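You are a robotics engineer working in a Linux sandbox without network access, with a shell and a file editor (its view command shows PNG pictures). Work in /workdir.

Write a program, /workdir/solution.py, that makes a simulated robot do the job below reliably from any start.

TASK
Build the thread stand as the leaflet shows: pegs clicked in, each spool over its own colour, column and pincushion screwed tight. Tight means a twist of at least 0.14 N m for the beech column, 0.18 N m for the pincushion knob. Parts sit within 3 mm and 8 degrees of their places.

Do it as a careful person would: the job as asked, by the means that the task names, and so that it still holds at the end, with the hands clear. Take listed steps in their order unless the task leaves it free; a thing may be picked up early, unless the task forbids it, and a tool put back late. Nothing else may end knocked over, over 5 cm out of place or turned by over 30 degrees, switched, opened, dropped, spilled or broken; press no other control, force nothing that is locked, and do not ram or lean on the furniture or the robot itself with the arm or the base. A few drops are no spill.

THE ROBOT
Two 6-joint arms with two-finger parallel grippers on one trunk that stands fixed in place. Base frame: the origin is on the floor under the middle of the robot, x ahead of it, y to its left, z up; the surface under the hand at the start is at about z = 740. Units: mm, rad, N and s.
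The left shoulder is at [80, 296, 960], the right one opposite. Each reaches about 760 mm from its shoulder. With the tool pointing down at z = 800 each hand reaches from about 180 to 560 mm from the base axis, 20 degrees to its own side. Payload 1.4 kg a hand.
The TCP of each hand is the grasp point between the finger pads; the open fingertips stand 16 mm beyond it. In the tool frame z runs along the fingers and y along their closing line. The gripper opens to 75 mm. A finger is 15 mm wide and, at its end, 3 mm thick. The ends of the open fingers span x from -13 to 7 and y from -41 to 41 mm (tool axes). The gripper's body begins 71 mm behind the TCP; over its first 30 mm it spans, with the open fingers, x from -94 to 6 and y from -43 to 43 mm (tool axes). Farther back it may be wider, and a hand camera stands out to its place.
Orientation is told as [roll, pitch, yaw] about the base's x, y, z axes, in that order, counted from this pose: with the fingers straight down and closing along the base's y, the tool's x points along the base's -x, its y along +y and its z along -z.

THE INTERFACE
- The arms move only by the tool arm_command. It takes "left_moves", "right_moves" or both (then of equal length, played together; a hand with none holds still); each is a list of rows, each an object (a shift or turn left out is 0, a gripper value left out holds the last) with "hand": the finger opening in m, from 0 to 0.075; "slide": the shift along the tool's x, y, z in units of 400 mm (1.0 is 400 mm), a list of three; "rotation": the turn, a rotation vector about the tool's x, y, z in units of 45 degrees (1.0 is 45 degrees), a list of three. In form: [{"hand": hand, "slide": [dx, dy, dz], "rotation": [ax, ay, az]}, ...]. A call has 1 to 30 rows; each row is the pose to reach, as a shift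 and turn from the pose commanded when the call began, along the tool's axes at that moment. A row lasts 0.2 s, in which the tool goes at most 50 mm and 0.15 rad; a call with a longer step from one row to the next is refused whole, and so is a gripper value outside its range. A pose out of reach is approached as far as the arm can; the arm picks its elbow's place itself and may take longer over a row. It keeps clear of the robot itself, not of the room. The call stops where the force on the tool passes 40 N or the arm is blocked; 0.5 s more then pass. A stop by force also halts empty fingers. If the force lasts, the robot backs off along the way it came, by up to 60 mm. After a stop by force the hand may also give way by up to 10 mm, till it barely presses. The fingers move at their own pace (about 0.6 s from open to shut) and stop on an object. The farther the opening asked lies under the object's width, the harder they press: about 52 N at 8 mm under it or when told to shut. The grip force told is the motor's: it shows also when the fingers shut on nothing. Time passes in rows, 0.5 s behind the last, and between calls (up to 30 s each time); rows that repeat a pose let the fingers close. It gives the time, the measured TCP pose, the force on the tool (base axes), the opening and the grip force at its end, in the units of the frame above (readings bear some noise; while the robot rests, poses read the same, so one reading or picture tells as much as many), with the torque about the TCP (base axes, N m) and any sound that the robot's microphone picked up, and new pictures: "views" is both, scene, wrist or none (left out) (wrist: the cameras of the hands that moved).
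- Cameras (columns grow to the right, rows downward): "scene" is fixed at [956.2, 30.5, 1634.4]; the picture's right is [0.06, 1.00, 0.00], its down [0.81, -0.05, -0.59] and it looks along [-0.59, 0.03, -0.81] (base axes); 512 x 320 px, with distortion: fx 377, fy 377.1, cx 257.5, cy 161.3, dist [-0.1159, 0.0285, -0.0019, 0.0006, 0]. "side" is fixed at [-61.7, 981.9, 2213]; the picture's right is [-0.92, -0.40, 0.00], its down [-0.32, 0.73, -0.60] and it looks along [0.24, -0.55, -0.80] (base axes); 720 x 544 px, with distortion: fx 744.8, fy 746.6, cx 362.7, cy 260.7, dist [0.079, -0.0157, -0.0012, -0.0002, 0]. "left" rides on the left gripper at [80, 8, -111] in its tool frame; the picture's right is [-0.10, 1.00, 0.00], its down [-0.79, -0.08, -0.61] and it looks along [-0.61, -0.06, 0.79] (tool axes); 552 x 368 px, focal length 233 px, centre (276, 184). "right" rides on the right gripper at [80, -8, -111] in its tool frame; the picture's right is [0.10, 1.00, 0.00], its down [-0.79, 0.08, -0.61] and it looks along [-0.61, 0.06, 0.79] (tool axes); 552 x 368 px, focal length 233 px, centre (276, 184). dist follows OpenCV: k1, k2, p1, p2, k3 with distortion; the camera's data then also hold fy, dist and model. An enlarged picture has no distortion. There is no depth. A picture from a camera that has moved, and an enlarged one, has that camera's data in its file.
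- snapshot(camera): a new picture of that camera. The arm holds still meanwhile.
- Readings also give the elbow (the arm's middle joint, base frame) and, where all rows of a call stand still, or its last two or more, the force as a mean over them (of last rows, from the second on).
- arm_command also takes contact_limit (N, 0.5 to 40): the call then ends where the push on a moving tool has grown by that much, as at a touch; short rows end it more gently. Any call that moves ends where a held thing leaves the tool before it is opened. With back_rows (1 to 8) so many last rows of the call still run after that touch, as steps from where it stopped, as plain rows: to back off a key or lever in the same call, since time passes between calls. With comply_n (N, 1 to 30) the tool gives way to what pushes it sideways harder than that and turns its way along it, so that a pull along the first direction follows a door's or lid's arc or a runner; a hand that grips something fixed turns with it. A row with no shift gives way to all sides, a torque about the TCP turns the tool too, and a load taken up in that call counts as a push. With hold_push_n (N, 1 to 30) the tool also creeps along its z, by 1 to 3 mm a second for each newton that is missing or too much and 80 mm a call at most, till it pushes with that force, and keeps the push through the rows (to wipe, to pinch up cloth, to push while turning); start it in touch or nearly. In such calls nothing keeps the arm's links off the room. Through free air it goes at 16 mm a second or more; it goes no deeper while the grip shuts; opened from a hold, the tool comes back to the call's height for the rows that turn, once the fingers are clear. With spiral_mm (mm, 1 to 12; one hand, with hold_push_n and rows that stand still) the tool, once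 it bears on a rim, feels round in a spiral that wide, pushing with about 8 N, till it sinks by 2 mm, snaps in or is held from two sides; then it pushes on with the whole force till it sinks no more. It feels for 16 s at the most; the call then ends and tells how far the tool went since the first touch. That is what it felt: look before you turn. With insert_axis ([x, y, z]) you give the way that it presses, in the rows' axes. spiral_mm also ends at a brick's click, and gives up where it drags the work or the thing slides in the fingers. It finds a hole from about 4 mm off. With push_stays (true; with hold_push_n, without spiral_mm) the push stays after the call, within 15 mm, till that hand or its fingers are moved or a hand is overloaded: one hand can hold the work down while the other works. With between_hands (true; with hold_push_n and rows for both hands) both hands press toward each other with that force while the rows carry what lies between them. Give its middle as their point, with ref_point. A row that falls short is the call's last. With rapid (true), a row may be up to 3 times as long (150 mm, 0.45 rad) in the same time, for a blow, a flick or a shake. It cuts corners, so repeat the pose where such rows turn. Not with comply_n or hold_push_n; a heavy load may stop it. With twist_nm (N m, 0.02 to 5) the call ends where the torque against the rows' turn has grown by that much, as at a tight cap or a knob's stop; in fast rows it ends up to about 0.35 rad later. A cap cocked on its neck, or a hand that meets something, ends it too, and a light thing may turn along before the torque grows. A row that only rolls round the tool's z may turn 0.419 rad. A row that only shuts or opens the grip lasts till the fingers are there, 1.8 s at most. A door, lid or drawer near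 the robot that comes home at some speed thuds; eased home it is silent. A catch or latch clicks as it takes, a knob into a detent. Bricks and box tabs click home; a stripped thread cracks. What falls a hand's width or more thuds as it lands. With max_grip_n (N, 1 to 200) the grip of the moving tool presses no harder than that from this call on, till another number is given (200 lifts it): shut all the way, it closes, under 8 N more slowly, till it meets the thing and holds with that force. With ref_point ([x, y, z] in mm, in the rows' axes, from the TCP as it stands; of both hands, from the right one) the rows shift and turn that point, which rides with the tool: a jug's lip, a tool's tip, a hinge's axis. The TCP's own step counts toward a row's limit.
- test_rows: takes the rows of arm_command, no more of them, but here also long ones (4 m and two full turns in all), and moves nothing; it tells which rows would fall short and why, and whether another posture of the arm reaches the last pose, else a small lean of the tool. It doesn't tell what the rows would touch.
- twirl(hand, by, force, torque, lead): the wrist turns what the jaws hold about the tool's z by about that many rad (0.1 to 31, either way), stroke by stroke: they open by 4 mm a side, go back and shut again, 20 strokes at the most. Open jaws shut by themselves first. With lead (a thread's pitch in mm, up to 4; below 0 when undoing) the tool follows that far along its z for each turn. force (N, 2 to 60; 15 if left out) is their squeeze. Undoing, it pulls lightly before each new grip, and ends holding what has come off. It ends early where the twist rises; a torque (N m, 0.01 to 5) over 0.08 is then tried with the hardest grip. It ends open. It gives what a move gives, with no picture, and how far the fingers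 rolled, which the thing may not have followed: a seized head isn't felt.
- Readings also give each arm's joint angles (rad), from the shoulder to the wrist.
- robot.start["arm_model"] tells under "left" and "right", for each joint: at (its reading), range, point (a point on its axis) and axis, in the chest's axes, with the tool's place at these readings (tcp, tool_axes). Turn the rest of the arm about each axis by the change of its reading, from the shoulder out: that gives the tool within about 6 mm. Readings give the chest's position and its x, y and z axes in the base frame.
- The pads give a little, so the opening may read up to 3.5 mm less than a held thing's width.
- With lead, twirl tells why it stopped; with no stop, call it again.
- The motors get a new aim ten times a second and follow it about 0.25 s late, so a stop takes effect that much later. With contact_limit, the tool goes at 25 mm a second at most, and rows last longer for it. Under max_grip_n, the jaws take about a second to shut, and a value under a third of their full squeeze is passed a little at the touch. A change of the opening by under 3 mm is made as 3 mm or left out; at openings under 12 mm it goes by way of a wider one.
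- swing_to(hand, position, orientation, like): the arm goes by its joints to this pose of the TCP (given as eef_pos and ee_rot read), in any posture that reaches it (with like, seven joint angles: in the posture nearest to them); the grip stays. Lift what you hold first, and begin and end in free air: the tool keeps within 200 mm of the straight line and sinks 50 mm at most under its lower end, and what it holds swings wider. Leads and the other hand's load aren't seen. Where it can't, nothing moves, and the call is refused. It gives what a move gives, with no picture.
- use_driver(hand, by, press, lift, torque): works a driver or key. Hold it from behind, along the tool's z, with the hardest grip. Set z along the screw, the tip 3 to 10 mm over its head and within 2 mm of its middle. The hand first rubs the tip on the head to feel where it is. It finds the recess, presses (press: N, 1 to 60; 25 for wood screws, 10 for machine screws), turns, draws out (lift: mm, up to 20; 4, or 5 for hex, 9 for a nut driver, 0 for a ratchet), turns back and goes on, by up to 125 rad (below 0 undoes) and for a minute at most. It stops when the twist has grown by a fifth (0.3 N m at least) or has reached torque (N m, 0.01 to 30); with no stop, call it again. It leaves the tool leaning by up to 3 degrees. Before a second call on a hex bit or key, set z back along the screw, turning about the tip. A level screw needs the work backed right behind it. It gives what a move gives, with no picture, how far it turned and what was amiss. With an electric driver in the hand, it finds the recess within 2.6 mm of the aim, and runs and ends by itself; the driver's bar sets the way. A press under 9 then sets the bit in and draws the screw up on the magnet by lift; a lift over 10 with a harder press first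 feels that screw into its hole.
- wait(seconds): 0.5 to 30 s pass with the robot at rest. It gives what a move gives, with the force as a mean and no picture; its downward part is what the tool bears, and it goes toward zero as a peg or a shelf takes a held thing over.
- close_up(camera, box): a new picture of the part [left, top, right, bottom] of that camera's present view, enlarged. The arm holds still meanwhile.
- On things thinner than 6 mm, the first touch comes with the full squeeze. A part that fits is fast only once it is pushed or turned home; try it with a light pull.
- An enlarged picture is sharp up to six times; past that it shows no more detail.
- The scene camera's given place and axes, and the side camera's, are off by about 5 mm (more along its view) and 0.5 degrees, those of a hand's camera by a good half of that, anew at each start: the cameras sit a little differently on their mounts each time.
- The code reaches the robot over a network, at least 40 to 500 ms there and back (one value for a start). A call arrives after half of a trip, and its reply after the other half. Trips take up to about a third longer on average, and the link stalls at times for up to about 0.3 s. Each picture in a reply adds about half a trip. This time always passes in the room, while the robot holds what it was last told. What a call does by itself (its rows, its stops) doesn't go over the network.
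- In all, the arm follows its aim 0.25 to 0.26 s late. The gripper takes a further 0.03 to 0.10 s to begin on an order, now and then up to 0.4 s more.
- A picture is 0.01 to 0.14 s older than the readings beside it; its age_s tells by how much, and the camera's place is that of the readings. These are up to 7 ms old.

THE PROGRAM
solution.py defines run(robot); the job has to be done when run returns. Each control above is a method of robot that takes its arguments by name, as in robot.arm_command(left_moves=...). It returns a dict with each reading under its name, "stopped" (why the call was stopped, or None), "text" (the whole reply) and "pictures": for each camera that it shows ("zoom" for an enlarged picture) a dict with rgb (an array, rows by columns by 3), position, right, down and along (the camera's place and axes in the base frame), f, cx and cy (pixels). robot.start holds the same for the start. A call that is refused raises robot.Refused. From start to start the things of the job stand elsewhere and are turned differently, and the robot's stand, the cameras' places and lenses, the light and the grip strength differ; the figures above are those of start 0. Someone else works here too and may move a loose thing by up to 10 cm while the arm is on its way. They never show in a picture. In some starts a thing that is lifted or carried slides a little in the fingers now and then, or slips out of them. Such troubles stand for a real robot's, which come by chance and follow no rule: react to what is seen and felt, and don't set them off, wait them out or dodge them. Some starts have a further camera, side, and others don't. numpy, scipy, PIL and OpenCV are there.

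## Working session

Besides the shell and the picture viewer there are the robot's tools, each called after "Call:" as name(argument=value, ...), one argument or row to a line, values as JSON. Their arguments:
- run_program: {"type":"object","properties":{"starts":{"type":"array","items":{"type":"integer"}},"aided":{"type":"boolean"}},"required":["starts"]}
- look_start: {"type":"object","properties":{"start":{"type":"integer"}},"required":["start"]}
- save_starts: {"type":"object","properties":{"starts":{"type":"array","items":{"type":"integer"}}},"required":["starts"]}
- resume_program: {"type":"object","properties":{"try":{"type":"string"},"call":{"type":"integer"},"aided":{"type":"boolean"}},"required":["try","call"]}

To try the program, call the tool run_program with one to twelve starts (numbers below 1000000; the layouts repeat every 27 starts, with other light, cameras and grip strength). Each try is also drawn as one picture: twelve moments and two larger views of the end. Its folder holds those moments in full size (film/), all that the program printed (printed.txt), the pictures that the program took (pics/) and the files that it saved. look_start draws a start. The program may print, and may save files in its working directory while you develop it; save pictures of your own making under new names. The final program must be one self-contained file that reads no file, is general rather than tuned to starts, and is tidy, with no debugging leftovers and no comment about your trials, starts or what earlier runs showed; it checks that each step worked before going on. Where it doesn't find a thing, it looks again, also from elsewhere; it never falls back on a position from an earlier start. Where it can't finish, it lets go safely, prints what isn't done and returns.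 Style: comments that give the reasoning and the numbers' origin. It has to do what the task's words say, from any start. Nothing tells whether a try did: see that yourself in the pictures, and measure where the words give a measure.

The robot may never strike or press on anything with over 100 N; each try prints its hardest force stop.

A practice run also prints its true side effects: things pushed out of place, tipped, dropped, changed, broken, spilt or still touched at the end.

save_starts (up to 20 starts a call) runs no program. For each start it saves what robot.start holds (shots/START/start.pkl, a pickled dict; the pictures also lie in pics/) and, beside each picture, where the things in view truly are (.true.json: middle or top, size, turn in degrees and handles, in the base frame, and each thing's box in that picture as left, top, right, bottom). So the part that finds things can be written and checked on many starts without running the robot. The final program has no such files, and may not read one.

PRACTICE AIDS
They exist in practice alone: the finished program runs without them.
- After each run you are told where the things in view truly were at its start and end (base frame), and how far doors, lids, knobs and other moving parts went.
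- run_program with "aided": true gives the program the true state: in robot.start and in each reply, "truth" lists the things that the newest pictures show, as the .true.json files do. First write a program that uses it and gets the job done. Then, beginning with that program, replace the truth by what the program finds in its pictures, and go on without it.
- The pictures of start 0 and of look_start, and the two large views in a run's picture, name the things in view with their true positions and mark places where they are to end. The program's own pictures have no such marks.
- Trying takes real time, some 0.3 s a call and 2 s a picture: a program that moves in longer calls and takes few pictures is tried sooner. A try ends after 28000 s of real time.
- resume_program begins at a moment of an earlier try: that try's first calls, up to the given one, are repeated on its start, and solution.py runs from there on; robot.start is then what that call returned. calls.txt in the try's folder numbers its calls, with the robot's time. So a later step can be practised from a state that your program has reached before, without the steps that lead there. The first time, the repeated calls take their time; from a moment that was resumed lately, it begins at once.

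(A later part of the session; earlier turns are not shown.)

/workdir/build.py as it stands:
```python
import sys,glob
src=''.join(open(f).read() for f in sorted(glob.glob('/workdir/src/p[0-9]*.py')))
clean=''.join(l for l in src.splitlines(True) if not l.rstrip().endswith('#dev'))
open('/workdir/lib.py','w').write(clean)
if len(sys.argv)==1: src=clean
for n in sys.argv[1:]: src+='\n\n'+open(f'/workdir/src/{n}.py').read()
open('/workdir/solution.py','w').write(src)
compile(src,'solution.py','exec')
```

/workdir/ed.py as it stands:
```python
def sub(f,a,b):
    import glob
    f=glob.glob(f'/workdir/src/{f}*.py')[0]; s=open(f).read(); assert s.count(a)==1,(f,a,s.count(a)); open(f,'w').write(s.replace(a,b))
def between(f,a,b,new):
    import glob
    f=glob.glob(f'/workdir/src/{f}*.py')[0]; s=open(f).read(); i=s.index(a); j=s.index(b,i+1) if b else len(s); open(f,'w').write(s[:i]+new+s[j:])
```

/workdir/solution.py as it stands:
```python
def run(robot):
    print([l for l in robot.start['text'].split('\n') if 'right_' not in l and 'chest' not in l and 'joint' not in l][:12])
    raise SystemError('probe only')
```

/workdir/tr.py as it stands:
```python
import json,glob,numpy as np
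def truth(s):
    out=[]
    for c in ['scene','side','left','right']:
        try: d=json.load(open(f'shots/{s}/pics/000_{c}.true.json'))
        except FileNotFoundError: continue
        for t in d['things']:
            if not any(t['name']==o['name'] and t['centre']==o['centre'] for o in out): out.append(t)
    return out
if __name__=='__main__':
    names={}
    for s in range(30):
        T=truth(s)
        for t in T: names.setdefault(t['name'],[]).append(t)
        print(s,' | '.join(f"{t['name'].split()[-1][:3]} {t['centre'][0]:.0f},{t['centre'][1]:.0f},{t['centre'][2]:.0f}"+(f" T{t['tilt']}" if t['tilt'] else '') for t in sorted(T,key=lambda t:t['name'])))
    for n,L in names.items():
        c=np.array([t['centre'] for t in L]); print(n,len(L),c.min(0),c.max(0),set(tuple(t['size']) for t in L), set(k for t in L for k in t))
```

Call:
resume_program(
  try="033_start119",
  call=821,
)

```text
start 119: the program crashed; ended at 1994 s after 0 calls; force stops 0; side effects: sew cushion is still touched; picture: runs/037_start119/film.png
truly, at the start (base frame, mm): thread stand base middle [429.0, 119.0, 760.0], turned 20.0 degrees; cotton spool middle [537.0, -135.0, 764.0], turned 38.0 degrees; cotton spool middle [433.0, -98.0, 764.0], turned 44.0 degrees; cotton spool middle [383.0, -250.0, 764.0], turned -61.0 degrees; cotton spool middle [545.0, -239.0, 764.0], turned 37.0 degrees; cotton spool middle [476.0, -278.0, 764.0], turned -123.0 degrees; bobbin shelf middle [585.0, 338.0, 757.0], turned -69.0 degrees; pink bobbin middle [590.0, -48.0, 758.0], turned -23.0 degrees; pink bobbin middle [615.0, -140.0, 758.0], turned -90.0 degrees; pink bobbin middle [428.0, -179.0, 750.0], turned 10.0 degrees; beech column middle [598.0, 469.0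, 796.0], turned -89.0 degrees; spool peg middle [398.0, 471.0, 780.0], turned -89.0 degrees; spool peg middle [399.0, 386.0, 780.0], turned -89.0 degrees; spool peg middle [400.0, 301.0, 780.0], turned -89.0 degrees; spool peg middle [478.0, 432.0, 780.0], turned -89.0 degrees; spool peg middle [480.0, 342.0, 780.0], turned -89.0 degrees
truly, at the end (base frame, mm): thread stand base middle [429.0, 119.0, 760.0], turned 20.0 degrees; cotton spool middle [450.0, 60.0, 803.0], turned 55.0 degrees; cotton spool middle [490.0, 121.0, 803.0], turned 64.0 degrees; cotton spool middle [445.0, 179.0, 803.0], turned -16.0 degrees; cotton spool middle [377.0, 153.0, 803.0], turned 69.0 degrees; cotton spool middle [380.0, 80.0, 803.0], turned -88.0 degrees; bobbin shelf middle [429.0, 119.0, 849.0], turned -98.0 degrees; pink bobbin middle [417.0, 151.0, 849.0], turned -1.0 degrees; pink bobbin middle [408.0, 92.0, 849.0], turned -49.0 degrees; pink bobbin middle [464.0, 114.0, 849.0], turned 46.0 degrees; beech column middle [429.0, 119.0, 818.0], turned -137.0 degrees; spool peg middle [491.0, 122.0, 798.0], turned 173.0 degrees; spool peg middle [450.0, 61.0, 798.0], turned -157.0 degrees; spool peg middle [377.0, 153.0, 798.0], turned -47.0 degrees; spool peg middle [445.0, 179.0, 798.0], turned -126.0 degrees; spool peg middle [380.0, 81.0, 798.0], turned -156.0 degrees
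['clock: 1993.7', 'left_eef_pos: [428.3, 114.8, 888.5]', 'left_ee_rot: [-0.038, 0.017, 1.073]', 'left_force: [0.2, -0.1, 0.4]', 'left_mean force: [0.03, 0.31, 0.74]', 'left_moment: [0.15, 0.15, 0.02]', 'left_width: 38.7', 'left_grip_force: 54.0', 'left_elbow: [211.9, 244.9, 1183.0]']
Traceback (most recent call last):
  File "solution.py", line 3, in run
    raise SystemError('probe only')
SystemError: probe only
```

Call:
resume_program(
  try="033_start119",
  call=827,
)

```text
start 119: the program crashed; ended at 2011 s after 0 calls; force stops 0; side effects: sew spool blue on the floor; sew cushion is still touched; picture: runs/038_start119/film.png
truly, at the start (base frame, mm): thread stand base middle [429.0, 119.0, 760.0], turned 20.0 degrees; cotton spool middle [537.0, -135.0, 764.0], turned 38.0 degrees; cotton spool middle [433.0, -98.0, 764.0], turned 44.0 degrees; cotton spool middle [383.0, -250.0, 764.0], turned -61.0 degrees; cotton spool middle [545.0, -239.0, 764.0], turned 37.0 degrees; cotton spool middle [476.0, -278.0, 764.0], turned -123.0 degrees; bobbin shelf middle [585.0, 338.0, 757.0], turned -69.0 degrees; pink bobbin middle [590.0, -48.0, 758.0], turned -23.0 degrees; pink bobbin middle [615.0, -140.0, 758.0], turned -90.0 degrees; pink bobbin middle [428.0, -179.0, 750.0], turned 10.0 degrees; beech column middle [598.0, 469.0, 796.0], turned -89.0 degrees; spool peg middle [398.0, 471.0, 780.0], turned -89.0 degrees; spool peg middle [399.0, 386.0, 780.0], turned -89.0 degrees; spool peg middle [400.0, 301.0, 780.0], turned -89.0 degrees; spool peg middle [478.0, 432.0, 780.0], turned -89.0 degrees; spool peg middle [480.0, 342.0, 780.0], turned -89.0 degrees
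truly, at the end (base frame, mm): thread stand base middle [429.0, 119.0, 760.0], turned 20.0 degrees; cotton spool middle [450.0, 60.0, 803.0], turned 55.0 degrees; cotton spool middle [490.0, 121.0, 803.0], turned 64.0 degrees; cotton spool middle [445.0, 179.0, 803.0], turned -16.0 degrees; cotton spool middle [-202.0, 325.0, 14.0], turned 56.0 degrees; cotton spool middle [380.0, 80.0, 803.0], turned -88.0 degrees; bobbin shelf middle [428.0, 118.0, 849.0], turned -93.0 degrees; pink bobbin middle [412.0, 150.0, 849.0], turned 11.0 degrees; pink bobbin middle [409.0, 89.0, 849.0], turned -45.0 degrees; pink bobbin middle [463.0, 116.0, 849.0], turned 50.0 degrees; beech column middle [429.0, 119.0, 818.0], turned -138.0 degrees; spool peg middle [491.0, 122.0, 798.0], turned 173.0 degrees; spool peg middle [450.0, 61.0, 798.0], turned -157.0 degrees; spool peg middle [376.0, 152.0, 798.0], turned -47.0 degrees; spool peg middle [445.0, 179.0, 798.0], turned -126.0 degrees; spool peg middle [380.0, 81.0, 798.0], turned -156.0 degrees
['clock: 2010.5', 'left_eef_pos: [426.2, 112.9, 886.2]', 'left_ee_rot: [0.025, -0.038, -1.922]', 'left_force: [9.2, -4.8, 6.7]', 'left_moment: [0.03, 0.23, 0.17]', 'left_width: 38.5', 'left_grip_force: 53.5', 'left_elbow: [199.0, 212.2, 1181.0]']
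Traceback (most recent call last):
  File "solution.py", line 3, in run
    raise SystemError('probe only')
SystemError: probe only
```

Call:
resume_program(
  try="033_start119",
  call=824,
)

```text
start 119: the program crashed; ended at 2002 s after 0 calls; force stops 0; side effects: sew spool blue on the floor; sew cushion is still touched; picture: runs/039_start119/film.png
truly, at the start (base frame, mm): thread stand base middle [429.0, 119.0, 760.0], turned 20.0 degrees; cotton spool middle [537.0, -135.0, 764.0], turned 38.0 degrees; cotton spool middle [433.0, -98.0, 764.0], turned 44.0 degrees; cotton spool middle [383.0, -250.0, 764.0], turned -61.0 degrees; cotton spool middle [545.0, -239.0, 764.0], turned 37.0 degrees; cotton spool middle [476.0, -278.0, 764.0], turned -123.0 degrees; bobbin shelf middle [585.0, 338.0, 757.0], turned -69.0 degrees; pink bobbin middle [590.0, -48.0, 758.0], turned -23.0 degrees; pink bobbin middle [615.0, -140.0, 758.0], turned -90.0 degrees; pink bobbin middle [428.0, -179.0, 750.0], turned 10.0 degrees; beech column middle [598.0, 469.0, 796.0], turned -89.0 degrees; spool peg middle [398.0, 471.0, 780.0], turned -89.0 degrees; spool peg middle [399.0, 386.0, 780.0], turned -89.0 degrees; spool peg middle [400.0, 301.0, 780.0], turned -89.0 degrees; spool peg middle [478.0, 432.0, 780.0], turned -89.0 degrees; spool peg middle [480.0, 342.0, 780.0], turned -89.0 degrees
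truly, at the end (base frame, mm): thread stand base middle [429.0, 119.0, 760.0], turned 20.0 degrees; cotton spool middle [450.0, 60.0, 803.0], turned 55.0 degrees; cotton spool middle [490.0, 121.0, 803.0], turned 64.0 degrees; cotton spool middle [445.0, 179.0, 803.0], turned -16.0 degrees; cotton spool middle [-202.0, 325.0, 14.0], turned 56.0 degrees; cotton spool middle [380.0, 80.0, 803.0], turned -88.0 degrees; bobbin shelf middle [428.0, 118.0, 849.0], turned -93.0 degrees; pink bobbin middle [412.0, 150.0, 849.0], turned 11.0 degrees; pink bobbin middle [409.0, 89.0, 849.0], turned -45.0 degrees; pink bobbin middle [463.0, 116.0, 849.0], turned 50.0 degrees; beech column middle [429.0, 119.0, 818.0], turned -137.0 degrees; spool peg middle [491.0, 122.0, 798.0], turned 173.0 degrees; spool peg middle [450.0, 61.0, 798.0], turned -157.0 degrees; spool peg middle [376.0, 152.0, 798.0], turned -47.0 degrees; spool peg middle [445.0, 179.0, 798.0], turned -126.0 degrees; spool peg middle [380.0, 81.0, 798.0], turned -156.0 degrees
['clock: 2002.2', 'left_eef_pos: [426.5, 113.0, 885.0]', 'left_ee_rot: [-0.031, -0.028, -0.421]', 'left_force: [-8.3, 4.3, 5.3]', 'left_moment: [0.31, 0.01, 0.17]', 'left_width: 38.5', 'left_grip_force: 53.7', 'left_elbow: [238.0, 213.2, 1155.0]']
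Traceback (most recent call last):
  File "solution.py", line 3, in run
    raise SystemError('probe only')
SystemError: probe only
```

```bash
cd /workdir && python3 build.py && (python3 mock.py 0 3 7 > m1.txt 2>&1 & python3 mock.py 11 15 19 > m2.txt 2>&1; wait); cut -c1-330 m1.txt m2.txt; awk 'length>120' solution.py | wc -l; grep -n "note(\|seen(\|#dev\|pickle\|open(" solution.py; python3 -m pyflakes solution.py 2>&1 | head; sed -n 1,34p solution.py; sed -n '/^def review/,/^def advance/p;/^def run/,$p' solution.py; cp solution.py solution_040.py; cp -r src src_040
```

```text
0 t=1126 calls 364 cpu 20 n17 coL20 (0.2) [L0:171] peL0 (0.1) peL10 (0.1) peL10 (0.1) peL0 (0.0) peL0 (0.0) spR30 (2.5) spL30 (0.6) spR20 (0.3) spR20 (0.3) spR10 (0.1) shL10 (0.2) boL20 (1.9) boR20 (2.3) boR20 (1.9) piR30 (0.6) [L10:171] <The thread stand is built.>
3 t=1048 calls 341 cpu 18 n17 coL30 (0.5) [L30:130] peR40 (1.0) peL30 (0.6) peL20 (0.3) peL0 (0.2) peL10 (0.1) spR30 (2.3) spR30 (0.6) spR30 (0.6) spR10 (0.4) spR10 (0.1) shL30 (0.6) boR30 (2.2) boR20 (2.1) boR20 (1.9) piR30 (0.6) [R30:110] <The thread stand is built.>
7 t=1140 calls 369 cpu 21 n17 coL10 (0.1) [L0:171] peL0 (0.2) peL0 (0.1) peL0 (0.0) peL0 (0.0) peL0 (0.0) spR10 (0.1) spL20 (0.3) spL20 (0.2) spR10 (0.1) spR10 (0.1) shL10 (0.1) boR10 (2.0) boR10 (1.7) boR10 (1.7) piR10 (0.1) [R10:171] <The thread stand is built.>
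11 t=1163 calls 380 cpu 18 n17 coL30 (0.5) [L0:171] peL0 (0.1) peL0 (0.1) peL0 (0.1) peL0 (0.0) peL0 (0.0) spR40 (1.2) spL40 (1.0) spR20 (0.3) spL20 (0.2) spR20 (0.2) shL20 (0.3) boL30 (2.2) boR30 (2.3) boR30 (2.2) piR30 (0.5) [L0:171] <The thread stand is built.>
15 t=1173 calls 376 cpu 19 n17 coL30 (0.5) [L10:171] peL-10 (0.4) peL10 (0.1) peL0 (0.1) peL0 (0.1) peL0 (0.0) spR30 (1.2) spL30 (0.5) spR20 (0.3) [L10:171] TURN51 spR40 (1.0) spR50 REST spR20 (0.2) shL20 (0.3) boR40 (2.6) boR30 (2.2) boR30 (2.2) piR30 (0.6) [L10:171] <The thread stand is built.>
19 t=1116 calls 367 cpu 21 n17 coL10 (0.1) [L10:169] peL20 (0.4) peL20 (0.3) peL10 (0.1) peL0 (0.1) peL0 (0.0) spR10 (0.4) spR20 (0.2) spR0 (0.2) spR10 (0.1) spR0 (0.1) shL20 (0.3) boL20 (1.9) boR10 (1.8) boR10 (1.7) piR10 (0.1) [R10:171] <The thread stand is built.>
0
2001:def reopen(bench, seat):
2022:        reopen(bench, seat)
2247:    reopen(bench, unseen[0])
python3.13: No module named pyflakes
"""Builds the thread stand in the leaflet's order: column, pegs, spools, shelf, bobbins, pincushion.

The arms are soft and their readings lie centimetres off, so everything rests on the hand cameras.
Models of the parts are fitted to the edges in the pictures. Each such sighting both places the part
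and corrects a model of the arm's errors. A part is always measured in the fingers and its seat in
the same view before it goes on, and is looked at again afterwards.

Units are mm, rad, N and N m. A pose is a 4 x 4 matrix; most functions also take stacks of them.
"""
from copy import copy
from functools import lru_cache

import cv2
import numpy as np
from scipy.optimize import linear_sum_assignment
from scipy.spatial import ConvexHull
from scipy.spatial.transform import Rotation

X, Y, Z = np.eye(3)
inv = np.linalg.inv
norm = np.linalg.norm


class Setback(Exception):
    """A step did not work out; the caller may look again and try anew."""
    weight = 1


class Missing(Setback):
    """A search has found nothing. Searching again is less likely to help than repeating another step."""
    weight = 5


# ---------------------------------------------------------------------------------------- poses
def review(bench, seats, shelf):
    """Looks the finished stand over, since spools and bobbins sit loosely and can come off again.

    From straight above the shelf hides none of them. If one doesn't show, from other sides either, its seat
    is open again.
    """
    unseen = [seat for seat in seats if seat.kind in (SPOOL, BOBBIN)]
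    for arm in bench.arms_in_turn:
        for yaw, lean in ((0, -0.3), (1.1, 0), (-1.1, 0)):
            bench.face(arm, shelf.part.place, 240, yaw, lean)
            watch_base(bench, arm, 15)
            bench.inspect(arm, shelf.part)
            unseen = [seat for seat in unseen if bench.inspect(arm, seat.part) is None]
            if not unseen:
                bench.reviewed, shelf.done = True, abs(shelf.skew) < 4 * SKEW
                return
    reopen(bench, unseen[0])


def advance(bench, seats):
def run(robot):
    bench = Bench(robot)
    ready = persist(bench, lambda: survey(bench), lambda: bench.surveyed)
    seats = leaflet(bench)
    for count in range(1, len(seats) + 1):
        ready = ready and persist(bench, lambda: advance(bench, seats),
                                  lambda: sum(seat.done for seat in seats) >= count)
    if ready:
        persist(bench, lambda: advance(bench, seats), lambda: bench.reviewed)
    persist(bench, lambda: clear_away(bench), lambda: bench.clear)
    left = [str(seat) for seat in seats if not seat.done]
    left += ["the last check"] * (not bench.reviewed) + ["taking the hands away"] * (not bench.clear)
    print("Not done: " + ", ".join(left) + "." if left else "The thread stand is built.")
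```

```bash
cd /workdir && cat > e.py <<'E'
from ed import *
sub('p9','''    From straight above the shelf hides none of them. If one doesn't show, from other sides either, its seat
    is open again.
''','''    The shelf and the fingers hide some of them in each view; the seat of one that shows in none is open again.
    A shelf that has spun too far can only be reported, as the pincushion now covers its hub.
''')
E
python3 e.py && python3 build.py && cp solution.py solution_040.py && rm -r src_040 && cp -r src src_040 && python3 mock.py 5 | cut -c1-400; wc -l solution.py
```

```text
5 t=1135 calls 372 cpu 19 n17 coL30 (0.5) [L10:171] peL20 (0.3) peL0 (0.1) peL10 (0.1) peL0 (0.1) peL0 (0.0) spR20 (0.3) spR20 (0.2) spR20 (0.2) spR10 (0.1) spR10 (0.1) shL20 (0.3) boR20 (1.9) boR10 (2.1) boR40 (2.6) piR20 (0.3) [L10:171] <The thread stand is built.>
2343 solution.py
```

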